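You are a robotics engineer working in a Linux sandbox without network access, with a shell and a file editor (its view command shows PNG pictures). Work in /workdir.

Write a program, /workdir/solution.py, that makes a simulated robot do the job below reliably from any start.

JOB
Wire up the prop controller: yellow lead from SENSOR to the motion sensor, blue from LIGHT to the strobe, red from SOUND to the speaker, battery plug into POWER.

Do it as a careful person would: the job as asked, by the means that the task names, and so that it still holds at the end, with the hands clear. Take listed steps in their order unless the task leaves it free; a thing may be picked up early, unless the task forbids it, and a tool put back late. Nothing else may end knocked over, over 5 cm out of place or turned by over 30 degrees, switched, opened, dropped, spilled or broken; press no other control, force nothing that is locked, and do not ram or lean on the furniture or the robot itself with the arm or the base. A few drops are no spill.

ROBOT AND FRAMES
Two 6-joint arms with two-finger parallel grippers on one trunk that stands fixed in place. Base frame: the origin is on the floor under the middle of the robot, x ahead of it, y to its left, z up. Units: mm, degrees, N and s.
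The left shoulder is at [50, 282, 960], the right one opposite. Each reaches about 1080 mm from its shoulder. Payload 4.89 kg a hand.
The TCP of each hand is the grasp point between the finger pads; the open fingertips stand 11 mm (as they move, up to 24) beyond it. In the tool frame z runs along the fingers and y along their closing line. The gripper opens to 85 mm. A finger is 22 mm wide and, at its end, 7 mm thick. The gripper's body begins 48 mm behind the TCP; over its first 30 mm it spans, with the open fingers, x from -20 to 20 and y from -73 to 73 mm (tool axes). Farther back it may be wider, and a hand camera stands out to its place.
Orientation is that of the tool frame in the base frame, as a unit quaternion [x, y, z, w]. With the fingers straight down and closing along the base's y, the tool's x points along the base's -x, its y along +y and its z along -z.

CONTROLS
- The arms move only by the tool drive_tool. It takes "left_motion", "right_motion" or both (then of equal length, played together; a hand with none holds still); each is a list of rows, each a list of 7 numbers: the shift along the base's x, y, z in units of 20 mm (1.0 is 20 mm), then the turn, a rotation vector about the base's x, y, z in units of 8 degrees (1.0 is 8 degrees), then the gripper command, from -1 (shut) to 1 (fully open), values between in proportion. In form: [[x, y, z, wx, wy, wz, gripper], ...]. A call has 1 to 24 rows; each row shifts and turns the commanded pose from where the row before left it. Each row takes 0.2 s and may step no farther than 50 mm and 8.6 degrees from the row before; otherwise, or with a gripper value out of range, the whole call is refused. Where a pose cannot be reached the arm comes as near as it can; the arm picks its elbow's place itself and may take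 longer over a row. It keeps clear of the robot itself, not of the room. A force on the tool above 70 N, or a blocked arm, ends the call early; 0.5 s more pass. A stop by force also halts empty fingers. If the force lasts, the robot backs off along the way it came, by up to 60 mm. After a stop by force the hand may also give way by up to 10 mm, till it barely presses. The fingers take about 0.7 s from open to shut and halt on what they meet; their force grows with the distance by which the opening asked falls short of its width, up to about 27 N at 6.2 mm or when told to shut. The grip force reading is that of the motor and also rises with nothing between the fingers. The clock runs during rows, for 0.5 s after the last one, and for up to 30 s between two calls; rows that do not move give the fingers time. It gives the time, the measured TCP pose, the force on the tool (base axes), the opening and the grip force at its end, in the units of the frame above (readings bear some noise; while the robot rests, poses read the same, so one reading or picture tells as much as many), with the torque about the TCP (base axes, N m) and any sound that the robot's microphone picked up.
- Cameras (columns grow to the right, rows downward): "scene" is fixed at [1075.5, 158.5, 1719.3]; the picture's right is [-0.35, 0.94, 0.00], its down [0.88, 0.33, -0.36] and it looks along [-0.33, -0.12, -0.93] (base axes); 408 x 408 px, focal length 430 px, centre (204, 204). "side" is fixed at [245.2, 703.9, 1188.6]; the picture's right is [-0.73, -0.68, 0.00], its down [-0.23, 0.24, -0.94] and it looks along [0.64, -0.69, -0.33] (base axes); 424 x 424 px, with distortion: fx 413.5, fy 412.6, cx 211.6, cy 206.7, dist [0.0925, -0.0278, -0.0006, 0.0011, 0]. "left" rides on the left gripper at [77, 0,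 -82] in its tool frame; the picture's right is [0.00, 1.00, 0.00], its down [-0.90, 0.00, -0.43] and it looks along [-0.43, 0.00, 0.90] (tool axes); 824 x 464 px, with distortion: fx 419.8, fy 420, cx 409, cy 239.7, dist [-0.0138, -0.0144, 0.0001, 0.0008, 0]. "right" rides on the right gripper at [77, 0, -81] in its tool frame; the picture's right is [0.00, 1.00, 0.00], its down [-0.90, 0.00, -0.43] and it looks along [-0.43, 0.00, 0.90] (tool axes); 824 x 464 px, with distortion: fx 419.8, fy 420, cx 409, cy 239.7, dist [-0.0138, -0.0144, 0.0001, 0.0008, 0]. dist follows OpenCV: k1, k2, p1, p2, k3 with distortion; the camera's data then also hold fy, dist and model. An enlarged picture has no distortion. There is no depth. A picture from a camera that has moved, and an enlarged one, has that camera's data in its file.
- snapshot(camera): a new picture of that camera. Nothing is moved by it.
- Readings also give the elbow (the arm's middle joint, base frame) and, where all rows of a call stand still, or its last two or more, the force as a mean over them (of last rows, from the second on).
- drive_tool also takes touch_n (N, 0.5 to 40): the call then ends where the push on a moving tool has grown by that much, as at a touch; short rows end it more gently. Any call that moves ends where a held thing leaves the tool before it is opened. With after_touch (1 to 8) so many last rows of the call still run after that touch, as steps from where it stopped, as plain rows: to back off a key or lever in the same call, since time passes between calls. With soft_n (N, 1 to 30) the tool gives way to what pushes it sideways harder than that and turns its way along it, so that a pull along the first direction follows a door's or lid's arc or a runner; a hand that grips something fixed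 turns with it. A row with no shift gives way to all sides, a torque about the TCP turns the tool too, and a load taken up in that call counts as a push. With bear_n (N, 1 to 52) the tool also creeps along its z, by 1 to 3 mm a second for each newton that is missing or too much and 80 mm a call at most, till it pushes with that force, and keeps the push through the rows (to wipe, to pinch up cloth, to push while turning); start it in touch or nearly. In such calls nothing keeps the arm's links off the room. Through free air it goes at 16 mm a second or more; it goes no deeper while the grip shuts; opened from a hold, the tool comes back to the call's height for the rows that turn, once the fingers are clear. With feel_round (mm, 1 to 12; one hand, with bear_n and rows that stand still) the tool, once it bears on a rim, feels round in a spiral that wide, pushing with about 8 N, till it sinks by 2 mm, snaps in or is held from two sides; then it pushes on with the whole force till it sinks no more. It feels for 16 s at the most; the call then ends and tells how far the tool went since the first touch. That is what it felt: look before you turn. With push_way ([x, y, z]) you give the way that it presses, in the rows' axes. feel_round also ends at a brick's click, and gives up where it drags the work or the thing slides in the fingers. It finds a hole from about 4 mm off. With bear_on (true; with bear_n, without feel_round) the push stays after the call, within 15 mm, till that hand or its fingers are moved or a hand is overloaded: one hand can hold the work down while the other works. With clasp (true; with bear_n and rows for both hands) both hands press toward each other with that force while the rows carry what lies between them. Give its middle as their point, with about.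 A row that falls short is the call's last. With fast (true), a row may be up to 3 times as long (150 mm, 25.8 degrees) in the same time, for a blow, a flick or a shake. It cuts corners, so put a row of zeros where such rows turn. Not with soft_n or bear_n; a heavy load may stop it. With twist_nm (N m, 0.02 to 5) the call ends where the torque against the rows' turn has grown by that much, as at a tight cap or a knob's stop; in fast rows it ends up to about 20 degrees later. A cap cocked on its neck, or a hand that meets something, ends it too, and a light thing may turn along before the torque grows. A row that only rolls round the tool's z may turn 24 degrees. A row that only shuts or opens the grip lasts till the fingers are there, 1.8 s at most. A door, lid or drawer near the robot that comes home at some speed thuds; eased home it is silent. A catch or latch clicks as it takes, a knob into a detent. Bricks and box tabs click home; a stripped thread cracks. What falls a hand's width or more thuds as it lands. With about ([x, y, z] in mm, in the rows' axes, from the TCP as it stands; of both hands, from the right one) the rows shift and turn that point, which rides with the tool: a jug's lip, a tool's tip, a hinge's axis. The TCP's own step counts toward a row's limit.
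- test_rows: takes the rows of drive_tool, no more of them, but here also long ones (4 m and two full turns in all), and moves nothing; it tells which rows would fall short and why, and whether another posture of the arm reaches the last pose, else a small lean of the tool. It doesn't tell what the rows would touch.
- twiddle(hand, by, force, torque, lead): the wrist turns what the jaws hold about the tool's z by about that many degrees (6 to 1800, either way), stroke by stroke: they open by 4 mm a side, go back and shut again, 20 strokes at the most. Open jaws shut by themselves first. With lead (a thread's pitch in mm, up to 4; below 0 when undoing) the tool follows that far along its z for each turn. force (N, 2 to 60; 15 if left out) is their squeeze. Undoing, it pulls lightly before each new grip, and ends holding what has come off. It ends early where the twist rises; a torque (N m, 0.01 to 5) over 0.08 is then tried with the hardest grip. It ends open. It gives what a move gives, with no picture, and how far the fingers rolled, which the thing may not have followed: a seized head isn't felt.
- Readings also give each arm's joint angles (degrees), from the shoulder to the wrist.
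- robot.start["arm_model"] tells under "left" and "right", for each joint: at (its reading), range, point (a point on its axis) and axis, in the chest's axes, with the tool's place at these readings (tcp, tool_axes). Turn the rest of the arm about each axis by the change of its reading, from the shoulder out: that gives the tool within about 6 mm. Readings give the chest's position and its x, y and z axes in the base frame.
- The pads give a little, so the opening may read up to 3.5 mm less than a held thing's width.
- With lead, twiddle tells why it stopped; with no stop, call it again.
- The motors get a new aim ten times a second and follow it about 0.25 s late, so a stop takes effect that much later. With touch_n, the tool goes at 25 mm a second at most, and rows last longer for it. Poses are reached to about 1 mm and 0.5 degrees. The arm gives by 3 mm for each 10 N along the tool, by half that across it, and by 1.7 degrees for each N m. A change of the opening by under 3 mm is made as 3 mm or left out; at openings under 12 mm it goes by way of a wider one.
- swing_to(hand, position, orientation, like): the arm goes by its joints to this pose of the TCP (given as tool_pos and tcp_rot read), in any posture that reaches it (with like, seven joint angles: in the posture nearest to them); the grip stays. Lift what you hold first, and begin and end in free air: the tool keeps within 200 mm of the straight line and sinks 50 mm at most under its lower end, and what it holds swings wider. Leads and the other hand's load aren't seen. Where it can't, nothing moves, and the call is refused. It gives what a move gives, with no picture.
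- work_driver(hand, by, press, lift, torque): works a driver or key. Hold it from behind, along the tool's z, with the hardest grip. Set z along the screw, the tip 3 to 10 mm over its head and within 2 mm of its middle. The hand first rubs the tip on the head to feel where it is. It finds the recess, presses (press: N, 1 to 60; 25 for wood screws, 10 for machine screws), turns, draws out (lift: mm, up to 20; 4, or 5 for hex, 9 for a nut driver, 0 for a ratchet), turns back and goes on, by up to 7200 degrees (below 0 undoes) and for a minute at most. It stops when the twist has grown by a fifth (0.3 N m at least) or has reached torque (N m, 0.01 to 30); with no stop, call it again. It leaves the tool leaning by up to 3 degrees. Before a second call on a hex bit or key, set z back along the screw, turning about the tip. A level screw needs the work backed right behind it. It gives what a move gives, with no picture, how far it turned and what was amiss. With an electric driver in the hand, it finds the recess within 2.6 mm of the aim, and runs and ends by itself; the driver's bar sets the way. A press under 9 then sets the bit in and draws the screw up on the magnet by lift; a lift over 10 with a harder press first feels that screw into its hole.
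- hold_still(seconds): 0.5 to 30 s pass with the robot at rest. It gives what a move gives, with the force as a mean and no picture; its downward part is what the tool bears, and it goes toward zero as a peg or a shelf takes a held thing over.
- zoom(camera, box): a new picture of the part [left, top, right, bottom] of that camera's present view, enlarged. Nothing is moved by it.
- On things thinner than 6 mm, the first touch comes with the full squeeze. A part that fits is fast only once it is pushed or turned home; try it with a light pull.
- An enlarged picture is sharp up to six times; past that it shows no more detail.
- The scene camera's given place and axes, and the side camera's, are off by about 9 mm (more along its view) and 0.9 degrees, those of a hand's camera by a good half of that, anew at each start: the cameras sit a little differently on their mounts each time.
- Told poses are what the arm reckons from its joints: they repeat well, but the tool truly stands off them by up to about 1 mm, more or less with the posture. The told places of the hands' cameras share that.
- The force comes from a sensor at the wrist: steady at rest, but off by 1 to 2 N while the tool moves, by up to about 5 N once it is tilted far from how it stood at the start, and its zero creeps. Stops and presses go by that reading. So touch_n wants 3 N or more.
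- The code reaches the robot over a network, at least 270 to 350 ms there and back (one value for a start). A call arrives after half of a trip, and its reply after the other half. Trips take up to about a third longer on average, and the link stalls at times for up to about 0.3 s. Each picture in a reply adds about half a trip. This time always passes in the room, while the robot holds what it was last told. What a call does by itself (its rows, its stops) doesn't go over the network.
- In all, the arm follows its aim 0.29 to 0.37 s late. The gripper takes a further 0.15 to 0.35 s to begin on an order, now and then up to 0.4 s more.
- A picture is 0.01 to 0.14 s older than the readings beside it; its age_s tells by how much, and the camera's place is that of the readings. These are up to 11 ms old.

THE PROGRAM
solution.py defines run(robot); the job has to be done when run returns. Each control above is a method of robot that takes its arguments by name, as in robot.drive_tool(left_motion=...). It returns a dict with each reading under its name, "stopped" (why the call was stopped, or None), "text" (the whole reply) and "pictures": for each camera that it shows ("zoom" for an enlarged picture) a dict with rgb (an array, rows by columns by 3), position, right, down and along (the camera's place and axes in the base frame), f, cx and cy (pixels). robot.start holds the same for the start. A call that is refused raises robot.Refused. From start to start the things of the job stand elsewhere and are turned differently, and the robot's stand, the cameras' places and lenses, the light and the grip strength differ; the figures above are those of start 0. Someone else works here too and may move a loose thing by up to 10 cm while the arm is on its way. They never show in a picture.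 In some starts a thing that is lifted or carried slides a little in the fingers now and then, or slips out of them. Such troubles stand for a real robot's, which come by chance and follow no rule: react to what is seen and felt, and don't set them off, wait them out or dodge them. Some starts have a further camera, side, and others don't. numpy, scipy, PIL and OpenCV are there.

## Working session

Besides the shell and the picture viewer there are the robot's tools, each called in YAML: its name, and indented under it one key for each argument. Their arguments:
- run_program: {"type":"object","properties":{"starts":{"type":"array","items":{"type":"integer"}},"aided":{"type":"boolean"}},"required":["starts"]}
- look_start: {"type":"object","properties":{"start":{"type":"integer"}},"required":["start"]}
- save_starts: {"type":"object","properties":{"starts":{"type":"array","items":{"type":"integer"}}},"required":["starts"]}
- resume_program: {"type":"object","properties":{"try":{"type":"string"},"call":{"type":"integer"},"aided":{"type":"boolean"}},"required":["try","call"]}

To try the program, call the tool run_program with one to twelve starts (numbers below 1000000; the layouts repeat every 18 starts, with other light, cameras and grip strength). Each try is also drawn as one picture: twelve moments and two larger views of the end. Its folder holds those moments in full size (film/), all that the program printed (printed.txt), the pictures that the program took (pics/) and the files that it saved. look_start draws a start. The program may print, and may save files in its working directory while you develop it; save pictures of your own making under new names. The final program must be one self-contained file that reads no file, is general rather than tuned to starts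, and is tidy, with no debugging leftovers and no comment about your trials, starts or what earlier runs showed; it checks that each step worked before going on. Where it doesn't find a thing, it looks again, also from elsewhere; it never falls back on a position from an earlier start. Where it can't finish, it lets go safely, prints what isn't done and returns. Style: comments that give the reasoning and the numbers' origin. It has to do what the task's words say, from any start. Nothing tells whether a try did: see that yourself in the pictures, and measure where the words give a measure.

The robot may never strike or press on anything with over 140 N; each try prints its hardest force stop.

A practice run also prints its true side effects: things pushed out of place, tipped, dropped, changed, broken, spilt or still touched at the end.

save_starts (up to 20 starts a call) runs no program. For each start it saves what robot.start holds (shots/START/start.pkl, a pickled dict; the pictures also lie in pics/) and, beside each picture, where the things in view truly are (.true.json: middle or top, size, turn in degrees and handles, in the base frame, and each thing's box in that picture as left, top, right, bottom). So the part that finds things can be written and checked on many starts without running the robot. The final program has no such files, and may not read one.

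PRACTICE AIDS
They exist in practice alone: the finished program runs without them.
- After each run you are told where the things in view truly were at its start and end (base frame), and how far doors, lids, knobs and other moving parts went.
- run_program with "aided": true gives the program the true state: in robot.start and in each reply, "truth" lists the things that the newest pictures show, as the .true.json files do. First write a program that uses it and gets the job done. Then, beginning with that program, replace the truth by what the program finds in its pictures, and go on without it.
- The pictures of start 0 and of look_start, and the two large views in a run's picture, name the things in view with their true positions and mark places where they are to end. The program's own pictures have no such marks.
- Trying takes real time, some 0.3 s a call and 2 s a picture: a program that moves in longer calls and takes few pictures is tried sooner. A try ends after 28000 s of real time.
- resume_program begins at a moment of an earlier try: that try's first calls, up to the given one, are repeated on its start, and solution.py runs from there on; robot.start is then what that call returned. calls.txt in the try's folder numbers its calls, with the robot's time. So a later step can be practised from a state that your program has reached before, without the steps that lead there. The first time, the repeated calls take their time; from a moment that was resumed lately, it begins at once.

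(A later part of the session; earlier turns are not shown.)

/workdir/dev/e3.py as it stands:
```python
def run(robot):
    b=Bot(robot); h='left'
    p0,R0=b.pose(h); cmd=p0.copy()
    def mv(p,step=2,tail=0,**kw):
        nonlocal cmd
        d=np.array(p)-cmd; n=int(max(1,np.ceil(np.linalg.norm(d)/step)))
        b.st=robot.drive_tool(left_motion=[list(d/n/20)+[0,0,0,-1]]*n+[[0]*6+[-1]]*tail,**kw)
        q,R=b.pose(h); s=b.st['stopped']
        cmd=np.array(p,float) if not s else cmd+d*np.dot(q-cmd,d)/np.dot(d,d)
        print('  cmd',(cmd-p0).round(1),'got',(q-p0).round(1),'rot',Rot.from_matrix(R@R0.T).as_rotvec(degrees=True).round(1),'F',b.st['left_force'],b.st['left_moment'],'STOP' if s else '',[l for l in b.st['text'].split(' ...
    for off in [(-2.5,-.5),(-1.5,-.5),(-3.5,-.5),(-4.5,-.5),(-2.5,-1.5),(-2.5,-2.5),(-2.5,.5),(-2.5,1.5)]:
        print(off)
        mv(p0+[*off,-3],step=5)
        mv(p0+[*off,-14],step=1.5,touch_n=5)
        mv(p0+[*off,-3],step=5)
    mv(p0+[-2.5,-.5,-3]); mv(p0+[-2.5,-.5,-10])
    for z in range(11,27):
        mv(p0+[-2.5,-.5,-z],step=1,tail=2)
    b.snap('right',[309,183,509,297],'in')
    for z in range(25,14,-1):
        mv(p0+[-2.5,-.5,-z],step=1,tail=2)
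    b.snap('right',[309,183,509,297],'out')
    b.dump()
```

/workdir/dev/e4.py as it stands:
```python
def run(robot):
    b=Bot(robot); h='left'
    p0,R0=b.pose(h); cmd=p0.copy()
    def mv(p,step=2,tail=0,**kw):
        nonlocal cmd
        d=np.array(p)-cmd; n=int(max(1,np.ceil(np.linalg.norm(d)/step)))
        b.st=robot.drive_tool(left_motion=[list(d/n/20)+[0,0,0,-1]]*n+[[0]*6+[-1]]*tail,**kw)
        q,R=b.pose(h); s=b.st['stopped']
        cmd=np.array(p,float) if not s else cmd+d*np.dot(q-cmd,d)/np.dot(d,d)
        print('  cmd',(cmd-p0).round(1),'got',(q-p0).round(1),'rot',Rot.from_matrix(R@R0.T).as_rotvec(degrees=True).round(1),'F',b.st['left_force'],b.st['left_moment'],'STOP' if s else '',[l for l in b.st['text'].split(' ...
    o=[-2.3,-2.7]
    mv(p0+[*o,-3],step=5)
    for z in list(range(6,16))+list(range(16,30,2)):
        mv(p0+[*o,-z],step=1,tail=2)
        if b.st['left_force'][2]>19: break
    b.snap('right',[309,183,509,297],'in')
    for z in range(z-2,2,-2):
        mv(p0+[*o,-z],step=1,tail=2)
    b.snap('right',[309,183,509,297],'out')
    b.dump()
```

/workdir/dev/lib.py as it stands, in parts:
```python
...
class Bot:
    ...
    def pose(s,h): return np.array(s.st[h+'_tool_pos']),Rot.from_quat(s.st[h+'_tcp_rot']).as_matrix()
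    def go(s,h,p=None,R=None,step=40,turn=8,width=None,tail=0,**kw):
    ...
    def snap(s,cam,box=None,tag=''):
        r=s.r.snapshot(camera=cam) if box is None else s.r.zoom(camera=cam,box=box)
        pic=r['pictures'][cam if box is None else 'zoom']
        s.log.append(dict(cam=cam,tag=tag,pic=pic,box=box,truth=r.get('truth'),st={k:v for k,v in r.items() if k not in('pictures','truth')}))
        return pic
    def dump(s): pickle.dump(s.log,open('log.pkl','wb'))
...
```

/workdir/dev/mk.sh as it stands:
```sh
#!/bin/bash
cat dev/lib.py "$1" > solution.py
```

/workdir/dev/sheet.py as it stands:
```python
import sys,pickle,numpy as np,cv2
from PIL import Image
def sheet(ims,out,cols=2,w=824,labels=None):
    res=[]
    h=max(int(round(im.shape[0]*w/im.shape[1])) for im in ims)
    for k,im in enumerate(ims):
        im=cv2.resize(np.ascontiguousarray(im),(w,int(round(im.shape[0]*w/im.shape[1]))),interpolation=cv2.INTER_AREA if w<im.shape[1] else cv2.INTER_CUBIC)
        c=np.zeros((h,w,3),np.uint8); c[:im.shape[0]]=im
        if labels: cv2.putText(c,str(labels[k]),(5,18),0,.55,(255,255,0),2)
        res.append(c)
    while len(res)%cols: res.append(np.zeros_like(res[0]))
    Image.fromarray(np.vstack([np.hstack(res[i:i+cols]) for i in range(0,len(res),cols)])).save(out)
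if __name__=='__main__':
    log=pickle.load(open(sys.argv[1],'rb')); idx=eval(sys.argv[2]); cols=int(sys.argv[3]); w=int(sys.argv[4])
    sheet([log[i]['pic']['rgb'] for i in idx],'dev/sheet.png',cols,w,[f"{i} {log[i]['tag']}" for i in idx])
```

resume_program:
  try: "runs/004_start0"
  call: 19

```text
start 0: the program ran to its end; ended at 58 s after 20 calls; force stops 0; side effects: pc blue plug a is still touched; picture: runs/006_start0/film.png
truly, at the start (base frame, mm): red lead middle [1024.0, 86.0, 743.0]; red plug middle [986.0, 275.0, 747.0], turned 103.0 degrees; red plug middle [1061.0, -102.0, 747.0], turned 106.0 degrees; yellow lead middle [956.0, 196.0, 743.0]; yellow plug middle [969.0, 380.0, 747.0], turned 86.0 degrees; yellow plug middle [943.0, 13.0, 747.0], turned 81.0 degrees; blue lead middle [874.0, 125.0, 743.0]; blue plug middle [884.0, 309.0, 747.0], turned 88.0 degrees; blue plug middle [863.0, -58.0, 747.0], turned 86.0 degrees; black lead middle [845.0, 169.0, 752.0]; black plug middle [877.0, 24.0, 747.0], turned 123.0 degrees; skull crest middle [757.0, 395.0, 751.0], turned -90.0 degrees
truly, at the end (base frame, mm): red lead middle [1024.0, 86.0, 743.0]; red plug middle [986.0, 275.0, 747.0], turned 103.0 degrees; red plug middle [1061.0, -102.0, 747.0], turned 106.0 degrees; yellow lead middle [956.0, 196.0, 743.0]; yellow plug middle [969.0, 380.0, 747.0], turned 86.0 degrees; yellow plug middle [943.0, 13.0, 747.0], turned 81.0 degrees; blue lead middle [819.0, 71.0, 802.0]; blue plug middle [729.0, 53.0, 814.0], turned -20.0 degrees; blue plug middle [862.0, -29.0, 747.0], turned 5.0 degrees; black lead middle [832.0, 166.0, 752.0]; black plug middle [871.0, 25.0, 747.0], turned -10.0 degrees; skull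 crest middle [757.0, 395.0, 751.0], turned -90.0 degrees; pumpkin t-shirt middle [897.0, -465.0, 742.0], its own corners (two of the hem, then the upper outer ends) [[692.0, -616.0, 742.0], [692.0, -314.0, 743.0], [998.0, -235.0, 743.0], [998.0, -695.0, 743.0]], the middle of its top edge [1077.0, -465.0, 742.0], 100% lying open; pale face middle [757.0, 470.0, 756.0], turned -90.0 degrees; name plate middle [852.0, 450.0, 746.0], turned -90.0 degrees
  cmd [-2.3 -2.7 -3. ] got [-2.7 -2.3 -3. ] rot [0. 0. 0.] F [3.2, 1.1, 0.5] [-0.05, 0.34, -0.23]  []
  cmd [-2.3 -2.7 -6. ] got [-2.6 -2.1 -6.3] rot [0. 0. 0.] F [3.6, 1.3, 1.2] [-0.05, 0.45, -0.26]  []
  cmd [-2.3 -2.7 -7. ] got [-2.6 -2.1 -6.7] rot [-0.2 -0.1  0. ] F [3.8, 1.2, 2.7] [-0.09, 0.35, -0.26]  []
  cmd [-2.3 -2.7 -8. ] got [-2.7 -2.1 -6.7] rot [-0.2 -0.2  0. ] F [3.6, 1.0, 4.1] [-0.06, 0.32, -0.22]  []
  cmd [-2.3 -2.7 -9. ] got [-2.7 -2.1 -6.8] rot [-0.2 -0.4  0. ] F [3.5, 1.4, 6.0] [-0.09, 0.31, -0.26]  []
  cmd [ -2.3  -2.7 -10. ] got [-2.8 -2.1 -6.8] rot [-0.1 -0.5  0.1] F [3.4, 1.5, 8.0] [-0.1, 0.29, -0.26]  []
  cmd [ -2.3  -2.7 -11. ] got [-2.9 -2.1 -7. ] rot [-0.2 -0.6  0.1] F [3.5, 1.5, 10.3] [-0.1, 0.27, -0.26]  []
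  cmd [ -2.3  -2.7 -12. ] got [-3. -2. -7.] rot [-0.3 -0.7  0. ] F [3.1, 1.5, 12.2] [-0.12, 0.19, -0.24]  []
  cmd [ -2.3  -2.7 -13. ] got [-3.  -2.  -7.1] rot [-0.4 -0.8  0.2] F [3.2, 1.5, 14.2] [-0.13, 0.15, -0.24]  []
  cmd [ -2.3  -2.7 -14. ] got [-3.1 -2.  -7.1] rot [-0.4 -1.  -0. ] F [3.3, 1.5, 16.2] [-0.13, 0.12, -0.23]  []
  cmd [ -2.3  -2.7 -15. ] got [-3.1 -2.  -7.2] rot [-0.5 -1.1 -0. ] F [3.3, 1.5, 18.0] [-0.13, 0.13, -0.25]  []
  cmd [ -2.3  -2.7 -16. ] got [-2.9 -2.1 -7.3] rot [-0.5 -1.3 -0. ] F [3.7, 1.5, 19.7] [-0.14, 0.09, -0.25]  []
  cmd [ -2.3  -2.7 -14. ] got [-2.7 -2.1 -7.3] rot [-0.3 -1.   0. ] F [4.0, 1.4, 16.4] [-0.13, 0.14, -0.25]  []
  cmd [ -2.3  -2.7 -12. ] got [-2.5 -2.2 -7.2] rot [-0.3 -0.9  0. ] F [4.4, 1.2, 12.4] [-0.12, 0.19, -0.27]  []
  cmd [ -2.3  -2.7 -10. ] got [-2.2 -2.2 -7.2] rot [-0.2 -0.5  0. ] F [4.0, 1.3, 8.3] [-0.11, 0.25, -0.27]  []
  cmd [-2.3 -2.7 -8. ] got [-2.  -2.3 -7.1] rot [-0.2 -0.2  0. ] F [4.3, 0.8, 4.2] [-0.08, 0.28, -0.23]  []
  cmd [-2.3 -2.7 -6. ] got [-2.9 -3.1 -6.1] rot [0. 0. 0.] F [3.4, 1.0, 0.9] [-0.02, 0.41, -0.22]  []
  cmd [-2.3 -2.7 -4. ] got [-3.  -2.9 -3.9] rot [0. 0. 0.] F [3.1, 1.3, 0.3] [-0.09, 0.33, -0.25]  []
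```

```bash
cd /workdir; head -14 runs/006_start0/printed.txt | cut -c1-140
```

```text
  cmd [-2.3 -2.7 -3. ] got [-2.7 -2.3 -3. ] rot [0. 0. 0.] F [3.2, 1.1, 0.5] [-0.05, 0.34, -0.23]  []
  cmd [-2.3 -2.7 -6. ] got [-2.6 -2.1 -6.3] rot [0. 0. 0.] F [3.6, 1.3, 1.2] [-0.05, 0.45, -0.26]  []
  cmd [-2.3 -2.7 -7. ] got [-2.6 -2.1 -6.7] rot [-0.2 -0.1  0. ] F [3.8, 1.2, 2.7] [-0.09, 0.35, -0.26]  []
  cmd [-2.3 -2.7 -8. ] got [-2.7 -2.1 -6.7] rot [-0.2 -0.2  0. ] F [3.6, 1.0, 4.1] [-0.06, 0.32, -0.22]  []
  cmd [-2.3 -2.7 -9. ] got [-2.7 -2.1 -6.8] rot [-0.2 -0.4  0. ] F [3.5, 1.4, 6.0] [-0.09, 0.31, -0.26]  []
  cmd [ -2.3  -2.7 -10. ] got [-2.8 -2.1 -6.8] rot [-0.1 -0.5  0.1] F [3.4, 1.5, 8.0] [-0.1, 0.29, -0.26]  []
  cmd [ -2.3  -2.7 -11. ] got [-2.9 -2.1 -7. ] rot [-0.2 -0.6  0.1] F [3.5, 1.5, 10.3] [-0.1, 0.27, -0.26]  []
  cmd [ -2.3  -2.7 -12. ] got [-3. -2. -7.] rot [-0.3 -0.7  0. ] F [3.1, 1.5, 12.2] [-0.12, 0.19, -0.24]  []
  cmd [ -2.3  -2.7 -13. ] got [-3.  -2.  -7.1] rot [-0.4 -0.8  0.2] F [3.2, 1.5, 14.2] [-0.13, 0.15, -0.24]  []
  cmd [ -2.3  -2.7 -14. ] got [-3.1 -2.  -7.1] rot [-0.4 -1.  -0. ] F [3.3, 1.5, 16.2] [-0.13, 0.12, -0.23]  []
  cmd [ -2.3  -2.7 -15. ] got [-3.1 -2.  -7.2] rot [-0.5 -1.1 -0. ] F [3.3, 1.5, 18.0] [-0.13, 0.13, -0.25]  []
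  cmd [ -2.3  -2.7 -16. ] got [-2.9 -2.1 -7.3] rot [-0.5 -1.3 -0. ] F [3.7, 1.5, 19.7] [-0.14, 0.09, -0.25]  []
  cmd [ -2.3  -2.7 -14. ] got [-2.7 -2.1 -7.3] rot [-0.3 -1.   0. ] F [4.0, 1.4, 16.4] [-0.13, 0.14, -0.25]  []
  cmd [ -2.3  -2.7 -12. ] got [-2.5 -2.2 -7.2] rot [-0.3 -0.9  0. ] F [4.4, 1.2, 12.4] [-0.12, 0.19, -0.27]  []
```

```bash
cd /workdir; python3 - <<'E'
s=open('dev/e3.py').read()
s=s[:s.index('    for off in')]+'''    for o,kw in [([-2.5,-.5],dict(bear_n=6,feel_round=3)),([-.5,-2.5],dict(bear_n=9,feel_round=3,about=[26,-10,-22]))]:
        b.go('left',p0+[*o,0],R0); b.go('left',p0+[*o,0],R0); cmd=b.pose(h)[0]
        mv(p0+[*o,-12],step=1.5,touch_n=4); t=b.st['time']
        b.st=robot.drive_tool(left_motion=[[0]*6+[-1]]*2,push_way=[0,0,-1],**kw)
        q,R=b.pose(h); print(kw,b.st['time']-t,(q-p0).round(1),Rot.from_matrix(R@R0.T).as_rotvec(degrees=True).round(1),b.st['left_force'],b.st['text'].split('\\n')[-6:])
        cmd=q.copy(); b.snap('right',[309,183,509,297],'felt')
        if q[2]-p0[2]<-15: break
        b.go('left',q+[0,0,8])
    for z in list(range(1,20,2)):
        mv(q+[0,0,-z],step=1,tail=2)
        if b.st['left_force'][2]>19: break
    b.snap('right',[309,183,509,297],'in')
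    for z in range(z-2,-16,-2):
        mv(q+[0,0,-z],step=1,tail=2)
    b.snap('right',[309,183,509,297],'out')
    b.dump()
'''
open('dev/e4.py','w').write(s)
E
dev/mk.sh dev/e4.py
```

```text
(no output)
```

resume_program:
  try: "runs/004_start0"
  call: 19

```text
start 0: the program ran to its end; ended at 114 s after 35 calls; force stops 0; side effects: pc blue plug a is still touched; picture: runs/007_start0/film.png
truly, at the start (base frame, mm): red lead middle [1024.0, 86.0, 743.0]; red plug middle [986.0, 275.0, 747.0], turned 103.0 degrees; red plug middle [1061.0, -102.0, 747.0], turned 106.0 degrees; yellow lead middle [956.0, 196.0, 743.0]; yellow plug middle [969.0, 380.0, 747.0], turned 86.0 degrees; yellow plug middle [943.0, 13.0, 747.0], turned 81.0 degrees; blue lead middle [874.0, 125.0, 743.0]; blue plug middle [884.0, 309.0, 747.0], turned 88.0 degrees; blue plug middle [863.0, -58.0, 747.0], turned 86.0 degrees; black lead middle [845.0, 169.0, 752.0]; black plug middle [877.0, 24.0, 747.0], turned 123.0 degrees; skull crest middle [757.0, 395.0, 751.0], turned -90.0 degrees
truly, at the end (base frame, mm): red lead middle [1024.0, 86.0, 743.0]; red plug middle [986.0, 275.0, 747.0], turned 103.0 degrees; red plug middle [1061.0, -102.0, 747.0], turned 106.0 degrees; yellow lead middle [956.0, 196.0, 743.0]; yellow plug middle [969.0, 380.0, 747.0], turned 86.0 degrees; yellow plug middle [943.0, 13.0, 747.0], turned 81.0 degrees; blue lead middle [827.0, 73.0, 801.0]; blue plug middle [731.0, 59.0, 828.0], turned -20.0 degrees; blue plug middle [864.0, -28.0, 748.0], turned 5.0 degrees; black lead middle [832.0, 166.0, 752.0]; black plug middle [871.0, 25.0, 747.0], turned -11.0 degrees; skull crest middle [757.0, 395.0, 751.0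], turned -90.0 degrees; pumpkin t-shirt middle [897.0, -465.0, 742.0], its own corners (two of the hem, then the upper outer ends) [[692.0, -616.0, 742.0], [692.0, -314.0, 743.0], [998.0, -235.0, 743.0], [998.0, -695.0, 743.0]], the middle of its top edge [1077.0, -465.0, 742.0], 100% lying open; pale face middle [757.0, 470.0, 756.0], turned -90.0 degrees; name plate middle [852.0, 450.0, 746.0], turned -90.0 degrees
t axes: [[1.0, 0.0, 0.0003], [0.0, 1.0, 0.0001], [-0.0003, -0.0001, 1.0]]']
75.5 left [714.6, 64.7, 828.8] F [3.5, 1.5, 0.3] w 14.0 g 26.7 q [17.4, 47.9, 0.0, 108.0, 210.6, 87.7, -2.3] None []
  cmd [  0.3   1.  -11.4] got [ 1.4  1.8 -6.6] rot [ 0.1  0.1 -0.5] F [3.5, 1.3, 0.7] [-0.07, 0.39, -0.29]  []
  cmd [  0.3   1.  -13.4] got [ 1.3  1.7 -8.7] rot [ 0.1  0.1 -0.5] F [3.6, 1.3, 0.9] [-0.04, 0.43, -0.27]  []
  cmd [  0.3   1.  -15.4] got [  1.3   1.8 -10.4] rot [ 0.1 -0.1 -0.5] F [3.5, 0.9, 3.2] [-0.04, 0.32, -0.21]  []
  cmd [  0.3   1.  -17.4] got [  1.2   1.8 -10.5] rot [ 0.1 -0.2 -0.5] F [3.5, 1.6, 7.8] [-0.1, 0.31, -0.29]  []
  cmd [  0.3   1.  -19.4] got [  1.    1.9 -10.5] rot [ 0.  -0.4 -0.5] F [3.3, 1.6, 11.7] [-0.09, 0.3, -0.28]  []
  cmd [  0.3   1.  -21.4] got [  0.9   1.9 -10.5] rot [ 0.  -0.6 -0.5] F [3.0, 1.8, 16.0] [-0.09, 0.29, -0.28]  []
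  cmd [  0.3   1.  -23.4] got [  1.    1.8 -10.7] rot [-0.  -0.8 -0.5] F [3.4, 1.6, 19.9] [-0.09, 0.28, -0.28]  []
  cmd [  0.3   1.  -21.4] got [  1.1   1.8 -10.7] rot [ 0.  -0.6 -0.5] F [3.6, 1.5, 15.8] [-0.1, 0.25, -0.28]  []
  cmd [  0.3   1.  -19.4] got [  1.2   1.7 -10.6] rot [-0.  -0.6 -0.6] F [3.7, 1.2, 11.8] [-0.08, 0.29, -0.26]  []
  cmd [  0.3   1.  -17.4] got [  1.4   1.7 -10.6] rot [ 0.1 -0.3 -0.5] F [3.7, 1.0, 7.7] [-0.06, 0.29, -0.23]  []
  cmd [  0.3   1.  -15.4] got [  1.5   1.7 -10.6] rot [ 0.1 -0.1 -0.5] F [4.0, 0.9, 4.2] [-0.07, 0.32, -0.26]  []
  cmd [  0.3   1.  -13.4] got [ 1.4  1.8 -9.1] rot [ 0.2  0.1 -0.4] F [3.2, 1.3, 0.8] [-0.06, 0.37, -0.27]  []
  cmd [  0.3   1.  -11.4] got [ 1.6  1.7 -7. ] rot [ 0.2  0.1 -0.4] F [3.4, 1.3, 0.8] [-0.06, 0.38, -0.28]  []
  cmd [ 0.3  1.  -9.4] got [ 1.4  1.5 -4.9] rot [ 0.2  0.1 -0.4] F [3.7, 1.0, 1.0] [-0.03, 0.42, -0.26]  []
  cmd [ 0.3  1.  -7.4] got [ 1.4  1.7 -3. ] rot [ 0.2  0.1 -0.4] F [3.6, 1.2, 0.7] [-0.05, 0.4, -0.28]  []
  cmd [ 0.3  1.  -5.4] got [ 1.5  1.7 -0.7] rot [ 0.2  0.1 -0.4] F [3.3, 1.4, 1.1] [-0.06, 0.43, -0.3]  []
  cmd [ 0.3  1.  -3.4] got [1.3 1.7 1. ] rot [ 0.2  0.1 -0.4] F [3.3, 1.4, 0.4] [-0.08, 0.35, -0.29]  []
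  cmd [ 0.3  1.  -1.4] got [1.4 2.  3.2] rot [ 0.2  0.1 -0.4] F [3.8, 1.3, 0.5] [-0.07, 0.4, -0.3]  []
  cmd [0.3 1.  0.6] got [1.3 1.6 5.4] rot [ 0.2  0.1 -0.4] F [3.4, 1.2, 0.4] [-0.06, 0.35, -0.28]  []
  cmd [0.3 1.  2.6] got [1.4 2.  7.3] rot [ 0.2  0.1 -0.4] F [3.8, 1.3, 0.2] [-0.08, 0.38, -0.3]  []
  cmd [0.3 1.  4.6] got [1.5 1.9 9.2] rot [ 0.2  0.1 -0.4] F [3.5, 1.3, 0.5] [-0.07, 0.39, -0.28]  []
```

```bash
cd /workdir; head -16 runs/007_start0/printed.txt | cut -c1-500
```

```text
28.3 left [710.0, 63.3, 834.2] F [3.0, 1.3, 0.8] w 14.0 g 26.6 q [17.8, 47.2, 0.0, 108.6, 210.6, 88.4, -1.5] None []
29.5 left [711.3, 62.8, 834.3] F [3.0, 1.2, 0.6] w 14.0 g 27.2 q [17.8, 47.2, 0.0, 108.4, 210.5, 88.5, -1.5] None []
  cmd [-2.3 -0.5 -6.6] got [-2.8 -1.2 -6.6] rot [-0.1 -0.1  0.1] F [3.5, 1.2, 1.0] [-0.05, 0.39, -0.25] STOP []
{'bear_n': 6, 'feel_round': 3} 17.5 [-6.1 -1.1 -8.5] [-0.5 -0.8 -0.7] [3.9, -2.3, 7.7] ['right_joint angles: [-0.7, 48.6, 0.0, 63.5, 80.0, 40.5, -41.4]', 'right_elbow: [379.1, -416.8, 1241.0]', "left joints allow a turn about the tool's z of: [170.0, -170.0]", 'the left tool went since the first touch: [-3.0, -0.2, -1.7]', 'chest position: [-0.0, -0.3, 959.9]', 'chest axes: [[1.0, 0.0, 0.0001], [0.0, 1.0, 0.0001], [-0.0001, -0.0001, 1.0]]']
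51.3 left [706.6, 63.9, 830.9] F [3.6, 1.5, 0.7] w 14.0 g 27.3 q [17.8, 47.4, 0.0, 109.1, 211.4, 88.3, -1.6] None []
52.4 left [713.1, 60.1, 835.1] F [3.4, 1.5, 0.9] w 14.0 g 26.7 q [18.0, 47.3, 0.0, 107.9, 210.2, 88.4, -1.5] None []
53.6 left [712.3, 61.3, 834.0] F [3.4, 1.0, 0.4] w 14.0 g 26.8 q [18.2, 47.3, 0.0, 108.0, 209.9, 89.2, -1.4] None []
  cmd [-0.7 -2.4 -8.3] got [-0.1 -1.6 -8.3] rot [ 0.1 -0.   0.2] F [3.6, 1.2, 1.6] [-0.05, 0.39, -0.24] STOP []
{'bear_n': 9, 'feel_round': 3, 'about': [26, -10, -22]} 17.6 [  0.3   1.  -10.4] [-0.2 -0.1 -0.9] [0.1, -1.1, 8.7] ['right_joint angles: [-0.7, 48.6, 0.0, 63.5, 80.0, 40.5, -41.4]', 'right_elbow: [379.1, -416.8, 1241.0]', "left joints allow a turn about the tool's z of: [170.0, -170.0]", 'the left tool went since the first touch: [0.7, 2.6, -2.0]', 'chest position: [-0.1, -0.3, 959.9]', 'chest axes: [[1.0, 0.0, 0.0003], [0.0, 1.0, 0.0001], [-0.0003, -0.0001, 1.0]]']
75.5 left [714.6, 64.7, 828.8] F [3.5, 1.5, 0.3] w 14.0 g 26.7 q [17.4, 47.9, 0.0, 108.0, 210.6, 87.7, -2.3] None []
  cmd [  0.3   1.  -11.4] got [ 1.4  1.8 -6.6] rot [ 0.1  0.1 -0.5] F [3.5, 1.3, 0.7] [-0.07, 0.39, -0.29]  []
  cmd [  0.3   1.  -13.4] got [ 1.3  1.7 -8.7] rot [ 0.1  0.1 -0.5] F [3.6, 1.3, 0.9] [-0.04, 0.43, -0.27]  []
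  cmd [  0.3   1.  -15.4] got [  1.3   1.8 -10.4] rot [ 0.1 -0.1 -0.5] F [3.5, 0.9, 3.2] [-0.04, 0.32, -0.21]  []
  cmd [  0.3   1.  -17.4] got [  1.2   1.8 -10.5] rot [ 0.1 -0.2 -0.5] F [3.5, 1.6, 7.8] [-0.1, 0.31, -0.29]  []
  cmd [  0.3   1.  -19.4] got [  1.    1.9 -10.5] rot [ 0.  -0.4 -0.5] F [3.3, 1.6, 11.7] [-0.09, 0.3, -0.28]  []
  cmd [  0.3   1.  -21.4] got [  0.9   1.9 -10.5] rot [ 0.  -0.6 -0.5] F [3.0, 1.8, 16.0] [-0.09, 0.29, -0.28]  []
```

save_starts:
  starts: [18,19,20,21,22,23,24,25,26,27,28,29,30,31,32,33,34,35]

```text
shots/18: start.pkl, pics/000_scene.true.json, pics/000_right.true.json, pics/000_left.true.json, pics/000_side.true.json
shots/19: start.pkl, pics/000_scene.true.json, pics/000_right.true.json, pics/000_left.true.json, pics/000_side.true.json
shots/20: start.pkl, pics/000_scene.true.json, pics/000_right.true.json, pics/000_left.true.json, pics/000_side.true.json
shots/21: start.pkl, pics/000_scene.true.json, pics/000_right.true.json, pics/000_left.true.json, pics/000_side.true.json
shots/22: start.pkl, pics/000_scene.true.json, pics/000_right.true.json, pics/000_left.true.json, pics/000_side.true.json
shots/23: start.pkl, pics/000_scene.true.json, pics/000_right.true.json, pics/000_left.true.json, pics/000_side.true.json
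shots/24: start.pkl, pics/000_scene.true.json, pics/000_right.true.json, pics/000_left.true.json, pics/000_side.true.json
shots/25: start.pkl, pics/000_scene.true.json, pics/000_right.true.json, pics/000_left.true.json, pics/000_side.true.json
shots/26: start.pkl, pics/000_scene.true.json, pics/000_right.true.json, pics/000_left.true.json, pics/000_side.true.json
shots/27: start.pkl, pics/000_scene.true.json, pics/000_right.true.json, pics/000_left.true.json, pics/000_side.true.json
shots/28: start.pkl, pics/000_scene.true.json, pics/000_right.true.json, pics/000_left.true.json, pics/000_side.true.json
shots/29: start.pkl, pics/000_scene.true.json, pics/000_right.true.json, pics/000_left.true.json, pics/000_side.true.json
shots/30: start.pkl, pics/000_scene.true.json, pics/000_right.true.json, pics/000_left.true.json, pics/000_side.true.json
shots/31: start.pkl, pics/000_scene.true.json, pics/000_right.true.json, pics/000_left.true.json, pics/000_side.true.json
shots/32: start.pkl, pics/000_scene.true.json, pics/000_right.true.json, pics/000_left.true.json, pics/000_side.true.json
shots/33: start.pkl, pics/000_scene.true.json, pics/000_right.true.json, pics/000_left.true.json, pics/000_side.true.json
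shots/34: start.pkl, pics/000_scene.true.json, pics/000_right.true.json, pics/000_left.true.json, pics/000_side.true.json
shots/35: start.pkl, pics/000_scene.true.json, pics/000_right.true.json, pics/000_left.true.json, pics/000_side.true.json
```

```bash
cd /workdir; cat > dev/col.py <<'E'
import sys,json; sys.path.insert(0,'dev')
from lib import *
from sheet import sheet
for i in range(0,36):
    s=pickle.load(open(f'shots/{i}/start.pkl','rb')); line=f'{i:2d} {len(s["pictures"])} '
    t0=pickle.load(open('dev/truths.pkl','rb'))[i%18]
    tt=json.load(open(f'shots/{i}/pics/000_scene.true.json'))['things']
    line+=str(all(any(t['centre']==u['centre'] for u in t0) for t in tt if 'plug' in t['name']))[0]
    for cam in('scene','left'):
        im=s['pictures'][cam]['rgb'].astype(float); th=json.load(open(f'shots/{i}/pics/000_{cam}.true.json'))['things']
        line+=' |'
        for col,w in(('yellow',[1,1,-2]),('blue',[-2,0,2]),('red',[2,-2,0]),('black',[-1,-1,-1])):
            for t in th:
                if t['name']==col+' plug':
                    l,u,r,d=t['box']; px=im[max(u,0):d+1,max(l,0):r+1].reshape(-1,3)
                    if len(px)<20: continue
                    k=np.argsort(px@w)[-len(px)//6:]; line+=' %3d,%3d,%3d'%tuple(np.median(px[k],0)); break
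            else: line+=' '*12
        g=(im[...,1]>im[...,0])&(im[...,1]>im[...,2])&(im[...,1]>55)
        line+=' T%3d,%3d,%3d'%tuple(np.median(im[g],0))
    if i%2==0 or i>30: print(line)
E
python3 dev/col.py
```

```text
Traceback (most recent call last):
  File "/workdir/dev/col.py", line 15, in <module>
    l,u,r,d=t['box']; px=im[max(u,0):d+1,max(l,0):r+1].reshape(-1,3)
            ~^^^^^^^
KeyError: 'box'
```

```bash
cd /workdir; sed -i "s/if t\['name'\]==col+' plug':/if t['name']==col+' plug' and 'box' in t:/" dev/col.py; python3 dev/col.py
```

```text
 0 4 T | 199,157, 61  66, 96,148 173, 73, 59  33, 34, 31 T101,109, 91 | 199,154, 52  62, 93,146 169, 68, 54             T 94,101, 84
 2 4 T | 176,143, 58  68, 98,143 150, 65, 53  36, 38, 32 T 85, 95, 78 | 220,172, 55  73,109,171 189, 70, 55  22, 19, 13 T107,117, 96
 4 4 T | 176,144, 53  51, 80,125 141, 51, 38  14, 14, 10 T 83, 93, 78 | 193,154, 54  65, 96,152 158, 60, 49  25, 26, 21 T 93,103, 88
 6 4 T | 184,148, 64  64, 86,129 135, 63, 52  27, 30, 29 T 89, 98, 83 | 171,134, 45  56, 80,120 140, 53, 41  20, 18, 14 T 79, 86, 69
 8 4 T | 214,169, 63  63, 97,154 167, 66, 51  38, 39, 30 T108,115, 94 | 228,176, 57  62, 83,116              27, 25, 20 T103,110, 91
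10 4 T | 195,143, 57  76, 94,132 160, 64, 50  42, 37, 28 T 87, 89, 69 | 216,173, 61  69,106,163 184, 70, 53             T103,114, 93
12 4 T | 170,130, 46  56, 80,122 129, 49, 36  34, 33, 25 T 84, 88, 71 | 202,154, 48  63, 94,147 143, 53, 41  18, 15,  9 T 94, 99, 81
14 4 T | 167,133, 51  53, 81,130 128, 51, 41  30, 33, 28 T 80, 88, 74 | 207,164, 58  66,100,160 177, 69, 57  23, 22, 17 T 95,104, 88
16 4 T | 178,137, 55  68, 89,129 141, 64, 51  45, 44, 36 T 93, 97, 79 | 191,148, 45  67, 96,141 163, 63, 49  24, 23, 18 T 95,101, 81
18 4 T | 191,158, 71  66, 96,140 138, 71, 59  47, 53, 46 T 94,106, 89 | 180,143, 47  56, 87,138 152, 59, 46  16, 17, 19 T 83, 92, 77
20 4 T | 188,146, 52  62, 90,137 155, 57, 44  14, 14,  7 T 88, 95, 77 | 206,160, 55  66, 98,152 168, 67, 52  20, 18, 12 T 97,105, 86
22 4 T | 192,152, 52  57, 85,128 156, 54, 38  19, 17, 12 T 93,101, 82 |                                                 T106,114, 92
24 4 T | 214,163, 56  66, 94,144 181, 64, 49  39, 37, 33 T106,111, 92 | 195,157, 55  65, 94,148 166, 66, 55  23, 22, 19 T 89,100, 85
26 4 T | 181,145, 64  62, 87,136 136, 65, 55  40, 42, 38 T 91,100, 86 | 212,172, 57  75,111,177 182, 71, 59  23, 24, 19 T 98,111, 97
28 4 T | 186,145, 56  67, 95,145 149, 59, 48  40, 40, 33 T 93, 99, 83 | 212,163, 59  70,102,160 182, 68, 53  21, 19, 13 T 98,104, 86
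30 4 T | 198,157, 55  66, 99,150 151, 59, 44  29, 28, 23 T 97,105, 87 | 203,158, 51  66, 98,153 167, 63, 48  20, 16, 12 T 97,105, 87
31 4 T | 187,146, 43  53, 87,140 157, 54, 39  20, 22, 15 T 90, 99, 81 | 186,150, 50  60, 93,151 158, 63, 48             T 91,102, 86
32 4 T | 162,130, 56  55, 79,120 123, 53, 44  31, 31, 28 T 80, 88, 74 | 193,149, 52  58, 89,143 146, 58, 45  17, 15, 11 T 90, 97, 81
33 4 T | 156,125, 51  56, 76,115 128, 52, 43  18, 18, 12 T 74, 82, 69 | 208,159, 51  68, 99,152 179, 65, 51  32, 28, 18 T 98,105, 86
34 4 T | 180,150, 61  65, 96,154 147, 64, 56  20, 24, 21 T 85, 99, 88 | 193,158, 54  64, 97,159 166, 65, 55  22, 24, 23 T 90,104, 92
35 4 T | 186,145, 59  69, 96,147 147, 60, 47  44, 44, 37 T 99,105, 88 | 185,143, 49  64, 95,149 161, 60, 45  23, 22, 17 T 93,100, 83
```

```bash
cd /workdir; mkdir -p src; cat > src/p0_head.py <<'E'
"""Wire up the prop controller.

The jacks face up and the plugs lie flat on the table.  A plug is therefore
taken with the fingers slanted along it, so that one quarter turn of the wrist
stands it on its pin with the hand on the robot's side of the board, clear of
the leads.  The holes leave under 1 mm of play, so the free hand's camera
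measures the pin against the jack's ring before the plug is pushed home.

Lengths are in mm, angles in degrees, forces in N, places in the base frame.
"""
from dataclasses import dataclass, field, replace

import cv2
import numpy as np
from scipy import ndimage
from scipy.optimize import least_squares
from scipy.spatial import cKDTree
from scipy.spatial.transform import Rotation

UP = np.array([0.0, 0.0, 1.0])
HANDS = ("left", "right")


class Failed(Exception):
    """A step did not work; the text says which."""


# ---------------------------------------------------------------- geometry

def unit(v):
    v = np.asarray(v, float)
    return v / np.maximum(np.linalg.norm(v, axis=-1, keepdims=True), 1e-12)


def turn(rotvec):
    """Rotation matrix of a rotation vector in degrees."""
    return Rotation.from_rotvec(np.array(rotvec, float), degrees=True).as_matrix()


def turn_between(before, after):
    """Rotation vector that takes one orientation to the other."""
    return Rotation.from_matrix(after @ before.T).as_rotvec(degrees=True)


def frame(z, x):
    """Orientation with this z axis and its x axis as near to x as can be."""
    z = unit(z)
    x = unit(np.asarray(x, float) - np.dot(x, z) * z)
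    return np.column_stack([x, np.cross(z, x), z])


def heading(degrees):
    """Level unit vector(s), counted from the base's x towards its y."""
    a = np.radians(degrees)
    return np.stack([np.cos(a), np.sin(a), np.zeros_like(a)], -1)


def bearing(v):
    return float(np.degrees(np.arctan2(v[1], v[0])))


def angle_between(a, b):
    return float(np.degrees(np.arccos(np.clip(np.dot(unit(a), unit(b)), -1, 1))))


def align(a, b):
    """The smallest rotation that takes direction a to direction b."""
    return turn(unit(np.cross(a, b)) * angle_between(a, b))


def ramp(x, zero, one):
    """A soft threshold: 0 at `zero`, 1 at `one`."""
    return np.clip((x - zero) / (one - zero), 0, 1)


def box_distance(points, low, high):
    """Distance of points from an axis-parallel box, below 0 inside it."""
    out = np.maximum(np.subtract(low, points), np.subtract(points, high))
    return np.linalg.norm(np.maximum(out, 0), axis=-1) + np.minimum(out.max(-1), 0)


def box_hides(eye, points, low, high):
    """Whether an axis-parallel box stands between the eye and each point."""
    way = points - eye
    way = np.where(np.abs(way) < 1e-6, 1e-6, way)
    a, b = np.subtract(low, eye) / way, np.subtract(high, eye) / way
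    enter, leave = np.minimum(a, b).max(-1), np.maximum(a, b).min(-1)
    return (enter < leave) & (enter < 1) & (leave > 0)


E
cat > src/p1_cam.py <<'E'
# ---------------------------------------------------------------- pictures

class View:
    """A picture with its camera, corrected by the error of the camera's mount.

    The error is a shift and a rotation vector, both in the camera's own axes.
    """

    def __init__(self, camera, picture, mount):
        self.camera = camera
        self.rgb = np.asarray(picture["rgb"], np.float32)
        self.focal = np.array([picture["f"], picture.get("fy", picture["f"])])
        self.centre = np.array([picture["cx"], picture["cy"]])
        self.dist = np.asarray(picture.get("dist", np.zeros(5)), float)
        self.told_place = np.asarray(picture["position"], float)
        self.told_axes = frame(picture["along"], picture["right"])
        self.screens = []  # (place, axes, boxes) of the things that block this view
        self.remount(mount)

    def remount(self, mount):
        self.place = self.told_place + self.told_axes @ mount[:3]
        self.axes = self.told_axes @ turn(mount[3:])

    def project(self, points):
        q = (np.asarray(points, float) - self.place) @ self.axes
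        # The lens formula holds only within the field of view; what lies
        # farther out or behind is put well outside the picture.
        depth = np.maximum(q[..., 2], 1e-3)
        x, y = np.clip(q[..., 0] / depth, -1.4, 1.4), np.clip(q[..., 1] / depth, -1.1, 1.1)
        k1, k2, p1, p2, k3 = self.dist
        r = x * x + y * y
        gain = 1 + r * (k1 + r * (k2 + r * k3))
        bent = np.stack([x * gain + 2 * p1 * x * y + p2 * (r + 2 * x * x),
                         y * gain + 2 * p2 * x * y + p1 * (r + 2 * y * y)], -1)
        return self.centre + self.focal * bent

    def colours(self, pixels):
        """Colours at an array of pixel places that has two or more axes before the last."""
        at = pixels.reshape(len(pixels), -1, 2).astype(np.float32)
        found = cv2.remap(self.rgb, at, None, cv2.INTER_LINEAR, borderMode=cv2.BORDER_REPLICATE)
        return found.reshape(pixels.shape[:-1] + (3,))

    def frames(self, points):
        pixels = self.project(points)
        size = np.array(self.rgb.shape[1::-1])
        return np.all((pixels > 1) & (pixels < size - 2), -1)

    def sees(self, points):
        """Whether each point is in the picture and behind none of the screens."""
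        seen = self.frames(points)
        for place, axes, boxes in self.screens:
            eye, local = (self.place - place) @ axes, (points - place) @ axes
            for low, high in boxes:
                seen &= ~box_hides(eye, local, low, high)
        return seen

    def grain(self, point):
        """The size of a pixel at this point."""
        return float(np.dot(point - self.place, self.axes[:, 2]) / self.focal[0])


def likeness(rgb, colour):
    """How much each pixel looks like a paint, from 0 to 1.

    Ratios of the channels keep their value in shade.  As logarithms of
    (red/green, blue/green) they measure: table (-0.1, -0.15), yellow
    (0.2, -1.0), blue (-0.35, 0.4), red (0.85, -0.2), the controller's orange
    (0.6, -0.65), the board's wood (0.2, -0.4).  The cameras' colour casts move
    them by under 0.1.  The 8 keeps the grain of dark pixels from counting.
    """
    r, g, b = np.moveaxis(np.log(rgb + 8), -1, 0)
    warm, cool = r - g, b - g
    if colour == "yellow":
        return ramp(cool, -0.45, -0.7) * ramp(warm, 0.48, 0.36)
    if colour == "blue":
        return ramp(cool - warm, 0.2, 0.45)
    if colour == "red":
        return ramp(warm, 0.25, 0.5) * ramp(cool + 0.45 * warm, -0.22, -0.08)
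    if colour == "orange":
        return ramp(warm, 0.3, 0.42) * ramp(cool + 0.45 * warm, -0.08, -0.22)
    # Black plastic reads 15 to 50 and is grey; the table stays green in shade.
    grey = ramp(np.abs(cool - warm), 0.42, 0.28) * ramp(g - (r + b) / 2, 0.13, 0.07)
    return ramp(rgb.max(-1), 78, 52) * np.maximum(grey, ramp(rgb.max(-1), 34, 24))


E
cat > src/p2_board.py <<'E'
# ---------------------------------------------------------------- the board

# The board's own frame: origin on the table under the middle of the
# controller's row of jacks, x towards the far side of the boxes, y towards the
# battery.  The measures are triangulated from hand-camera pictures.
JACKS = {  # name: (place along the row, height, colour of the ring)
    "speaker": (-208.5, 56.0, "red"),
    "strobe": (-127.0, 42.0, "blue"),
    "SOUND": (-63.0, 46.0, "red"),
    "LIGHT": (-21.0, 46.0, "blue"),
    "SENSOR": (21.0, 46.0, "yellow"),
    "POWER": (63.0, 46.0, "black"),
    "motion sensor": (127.0, 42.0, "yellow"),
}
RING_RADIUS = 10.1  # of the painted ring, which has a thin white rim
BOARD_BOXES = [
    ((-38, -260, 0), (82, 243, 10)),   # the plank
    ((-28, -249, 0), (78, -168, 56)),  # speaker
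    ((-28, -154, 0), (70, -100, 42)),  # strobe
    ((17, -139, 0), (41, -115, 56)),   # its dome
    ((-28, -86, 0), (56, 86, 46)),     # controller
    ((-28, 100, 0), (70, 154, 42)),    # motion sensor
    ((17, 115, 0), (41, 139, 56)),     # its dome
    ((-28, 168, 0), (68, 231, 50)),    # battery
]


@dataclass
class Board:
    origin: np.ndarray
    yaw: float

    @property
    def axes(self):
        return turn(UP * self.yaw)

    @property
    def table(self):
        return self.origin[2]

    def to_base(self, local):
        return self.origin + np.asarray(local, float) @ self.axes.T

    def to_local(self, points):
        return (np.asarray(points, float) - self.origin) @ self.axes

    def jack(self, name):
        along, height, _ = JACKS[name]
        return self.to_base([0, along, height])

    def distance(self, points):
        """Distance of points from the plank and the boxes on it."""
        local = self.to_local(points)
        return np.min([box_distance(local, low, high) for low, high in BOARD_BOXES], 0)


def level_grid(low, high, pitch, height):
    x, y = np.meshgrid(np.arange(low[0], high[0], pitch), np.arange(low[1], high[1], pitch),
                       indexing="ij")
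    return np.stack([x, y, np.full_like(x, height, float)], -1)


def spot_board(view, tables):
    """The board's rough pose from one picture, or None.

    Each blue disc is tried as the LIGHT jack, at each yaw and at each of the
    given table heights, against the pattern of rings on an orange box.
    """
    pitch, low = 2.5, np.array([250.0, -900.0])
    marks = [(0, y, z, colour) for y, z, colour in JACKS.values() if colour != "black"]
    marks += [(x, y, 46, "orange") for x, y in ((0, -42), (0, 42), (22, -70), (22, 70))]
    spots = np.array([m[:3] for m in marks], float) - [0, *JACKS["LIGHT"][:2]]
    yaws = np.arange(-180, 180, 1.0)
    spots = spots @ turn(yaws[:, None] * UP).transpose(0, 2, 1)
    best, best_score = None, 0.6
    for table in tables:
        grid = level_grid(low, (1400, 900), pitch, table + JACKS["LIGHT"][1])
        rgb, framed = view.colours(view.project(grid)), view.frames(grid)
        maps = {colour: ndimage.gaussian_filter(likeness(rgb, colour) * framed, 4 / pitch)
                for colour in ("red", "blue", "yellow", "orange")}
        peaks = (maps["blue"] > 0.5) & (maps["blue"] == ndimage.maximum_filter(maps["blue"], 7))
        for light in grid[peaks][:60]:
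            # Marks at other heights are followed along their rays to this plane.
            rays = light + spots - view.place
            cells = (view.place + rays * (light[2] - view.place[2]) / rays[..., 2:])[..., :2]
            cells = (cells - low) / pitch
            score = np.mean([ndimage.map_coordinates(maps[mark[3]], cells[:, k].T, order=1)
                             for k, mark in enumerate(marks)], 0)
            if score.max() > best_score:
                best_score, yaw = score.max(), yaws[score.argmax()]
                best = Board(light - turn(UP * yaw) @ [0, *JACKS["LIGHT"][:2]], yaw)
    return best


def find_ring(view, guess, reach=5.0):
    """The middle of the jack's ring near a guess, at the guess's height, or None.

    Every ring's paint ends at a white rim, so the darkest channel rises there
    whatever the colour.  Part of the rim may be hidden by a plug or a lead.
    """
    pitch = 0.2
    span = RING_RADIUS + reach + 3
    grid = guess + level_grid((-span, -span), (span, span), pitch, 0)
    blur = max(0.25, 0.4 * view.grain(guess)) / pitch
    white = ndimage.gaussian_filter(view.colours(view.project(grid)).min(-1), blur)
    white = np.log(white + 20)
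    spokes = heading(np.arange(0, 360, 5.0))[:, :2]
    seen = view.sees(guess + RING_RADIUS * np.pad(spokes, ((0, 0), (0, 1))))
    if seen.mean() < 0.45:
        return None
    spokes = spokes[seen]

    def rise(centres, radii):
        def at(r):
            cells = (centres + spokes[:, None] * r[:, None] + span) / pitch
            return ndimage.map_coordinates(white, np.moveaxis(cells, -1, 0), order=1)
        return at(radii + blur * pitch) - at(radii - blur * pitch)

    tries = level_grid((-reach, -reach), (reach, reach), 0.4, 0)[..., :2].reshape(-1, 1, 1, 2)
    votes = np.clip(rise(tries, np.array([RING_RADIUS - 0.2])), -0.05, 0.15).mean((1, 2))
    centre = tries[votes.argmax(), 0, 0]
    radii = RING_RADIUS + np.arange(-1.3, 1.3, 0.05)
    model = np.column_stack([spokes, np.ones(len(spokes))])
    for _ in range(2):
        rises = rise(centre, radii)
        edge = radii[rises.argmax(1)]
        fit = least_squares(lambda v: model @ v - edge, [0, 0, np.median(edge)],
                            loss="cauchy", f_scale=0.12)
        centre = centre + fit.x[:2]
    on_rim = (np.abs(fit.fun) < 0.3) & (rises.max(1) > 0.04)
    if on_rim.sum() < 30 or abs(fit.x[2] - RING_RADIUS) > 0.8:
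        return None
    return guess + [*centre, 0]


def adjust(board, mounts, sightings):
    """Fit the board's pose and the cameras' mount errors to the rings seen.

    sightings: (view, jack's name, pixel).  Returns the board, the mounts and
    the typical miss in mm.
    """
    cameras = sorted({view.camera for view, _, _ in sightings})
    # The task gives about 9 mm and 0.9 degrees for the scene camera's error,
    # and a good half of that for a hand camera's.
    doubt = np.array([[9] * 3 + [0.9] * 3 if c == "scene" else [5] * 3 + [0.5] * 3 for c in cameras])

    def misses(v):
        trial, errors = Board(v[:3], v[3]), v[4:].reshape(-1, 6)
        out = []
        for view, name, pixel in sightings:
            view.remount(errors[cameras.index(view.camera)])
            jack = trial.jack(name)
            out.append((view.project(jack) - pixel) * view.grain(jack))
        return np.concatenate(out + [0.3 * (errors / doubt).ravel()])

    first = np.concatenate([board.origin, [board.yaw]] + [mounts[c] for c in cameras])
    fit = least_squares(misses, first, loss="soft_l1", f_scale=0.5)
    miss = float(np.median(np.abs(misses(fit.x)[:2 * len(sightings)])))
    return (Board(fit.x[:3], fit.x[3]),
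            {**mounts, **dict(zip(cameras, fit.x[4:].reshape(-1, 6)))}, miss)


E
cat > dev/load.py <<'E'
import sys,glob,pickle,json,time; sys.path.insert(0,'/workdir/dev')
exec(compile(''.join(open(f).read() for f in sorted(glob.glob('/workdir/src/p*.py'))),'all_src','exec'))
from sheet import sheet
from PIL import Image
def wire(img,view,place,axes,boxes,col=(0,255,255),k=1):
    import itertools
    for lo,hi in boxes:
        c=np.array(list(itertools.product(*zip(lo,hi))),float)
        for i in range(8):
            for j in range(i):
                if (c[i]!=c[j]).sum()==1:
                    P=place+np.linspace(c[i],c[j],12)@axes.T
                    cv2.polylines(img,[(((view.project(P)+.5)*k-.5)*16).astype(np.int32)],False,col,1,cv2.LINE_AA,4)
def big(view,k=1): return cv2.resize(view.rgb.astype(np.uint8),None,fx=k,fy=k,interpolation=cv2.INTER_CUBIC)
E
cat > dev/t1.py <<'E'
from load import *
Z=np.zeros(6)
for i in range(0,36):
    s=pickle.load(open(f'shots/{i}/start.pkl','rb')); t=time.time()
    v=View('scene',s['pictures']['scene'],Z); b=spot_board(v,[740])
    if b is None: print(i,None); continue
    if i<18: print(i,b.origin.round(),b.yaw,sum(find_ring(v,b.jack(n)) is not None for n in JACKS),round(time.time()-t,2),end=' | ')
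log=pickle.load(open('runs/003_start0/log.pkl','rb'))
S=[];V=[]
for e in log[:7]:
    v=View('left',e['pic'],Z); b=spot_board(v,[740]); V.append(v)
    r={n:find_ring(v,b.jack(n)) for n in JACKS}
    S+=[(v,n,v.project(p)) for n,p in r.items() if p is not None]
    print(b,[n for n in r if r[n] is None])
b,m,miss=adjust(b,{'left':Z},S); print(b,m,miss)
for n in JACKS: print(n,np.mean([(lambda j:(find_ring(v,j)-j))(b.jack(n)) for v,nn,p in S if nn==n],0).round(2))
ims=[]
for v in (V[1],V[2]):
    im=big(v,2); wire(im,v,b.origin,b.axes,BOARD_BOXES,k=2); ims.append(im[100:720])
sheet(ims,'dev/sheet.png',1,1400)
E
cd /workdir && PYTHONPATH=dev python3 dev/t1.py
```

```text
Traceback (most recent call last):
  File "/workdir/dev/t1.py", line 1, in <module>
    from load import *
  File "/workdir/dev/load.py", line 2, in <module>
    exec(compile(''.join(open(f).read() for f in sorted(glob.glob('/workdir/src/p*.py'))),'all_src','exec'))
    ~~~~^^^^^^^^^^^^^^^^^^^^^^^^^^^^^^^^^^^^^^^^^^^^^^^^^^^^^^^^^^^^^^^^^^^^^^^^^^^^^^^^^^^^^^^^^^^^^^^^^^^^
  File "all_src", line 13, in <module>
    cv2.polylines(img,[(((view.project(P)+.5)*k-.5)*16).astype(np.int32)],False,col,1,cv2.LINE_AA,4)
    
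ModuleNotFoundError: No module named 'cv2'
```

View /workdir/dev/sheet.png

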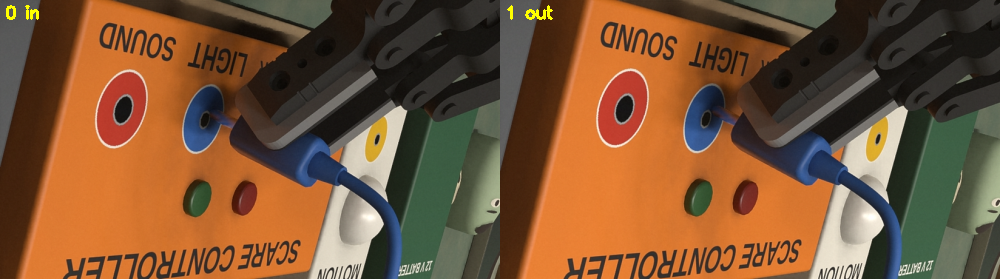

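```bash
cd /workdir && python3 dev/t1.py
```

```text
0 [730.  91. 740.] -1.0 2 0.38 | 1 [665.  83. 740.] 1.0 1 0.38 | 2 [720. 116. 740.] 1.0 3 0.38 | 3 [735. 131. 740.] 0.0 3 0.3 | 4 [728.  71. 740.] 0.0 5 0.3 | 5 [675. -29. 740.] 0.0 1 0.32 | 6 [700.  28. 740.] 0.0 3 0.41 | 7 [682. 106. 740.] 1.0 0 0.36 | 8 [688. -22. 740.] 0.0 2 0.33 | 9 [678.  21. 740.] -1.0 3 0.38 | 10 [678.  24. 740.] 0.0 3 0.34 | 11 [680. 143. 740.] 1.0 3 0.33 | 12 [668.  44. 740.] 0.0 2 0.37 | 13 [668. 138. 740.] -1.0 3 0.41 | 14 [683. 111. 740.] -1.0 3 0.4 | 15 [682.  16. 740.] 0.0 3 0.35 | 16 [670.  81. 740.] -1.0 3 0.33 | 17 [682. 128. 740.] 0.0 3 0.31 | Board(origin=array([737.5,  78.5, 740. ]), yaw=np.float64(0.0)) ['LIGHT']
Board(origin=array([735. ,  78.5, 740. ]), yaw=np.float64(0.0)) ['speaker', 'strobe', 'SOUND', 'LIGHT']
Board(origin=array([735. ,  73.5, 740. ]), yaw=np.float64(0.0)) ['speaker']
Board(origin=array([735.36650054,  75.9968016 , 740.        ]), yaw=np.float64(-1.0)) []
Board(origin=array([732.86650054,  78.4968016 , 740.        ]), yaw=np.float64(-1.0)) ['speaker', 'strobe']
Board(origin=array([730.,  81., 740.]), yaw=np.float64(0.0)) ['speaker']
Board(origin=array([735.,  81., 740.]), yaw=np.float64(0.0)) []
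Board(origin=array([731.02720543,  76.60766076, 738.67312802]), yaw=np.float64(0.06888344161736619)) {'left': array([-0.67057609, -3.62549657, -3.00536234,  0.01502885,  0.12892956,
       -0.15311379])} 0.08032330217516553Traceback (most recent call last):
  File "/workdir/dev/t1.py", line 16, in <module>
    for n in JACKS: print(n,np.mean([(lambda j:(find_ring(v,j)-j))(b.jack(n)) for v,nn,p in S if nn==n],0).round(2))
                                     ~~~~~~~~~~~~~~~~~~~~~~~~~~~~~^^^^^^^^^^^
  File "/workdir/dev/t1.py", line 16, in <lambda>
    for n in JACKS: print(n,np.mean([(lambda j:(find_ring(v,j)-j))(b.jack(n)) for v,nn,p in S if nn==n],0).round(2))
                                                ~~~~~~~~~~~~~~^~
TypeError: unsupported operand type(s) for -: 'NoneType' and 'float'
```

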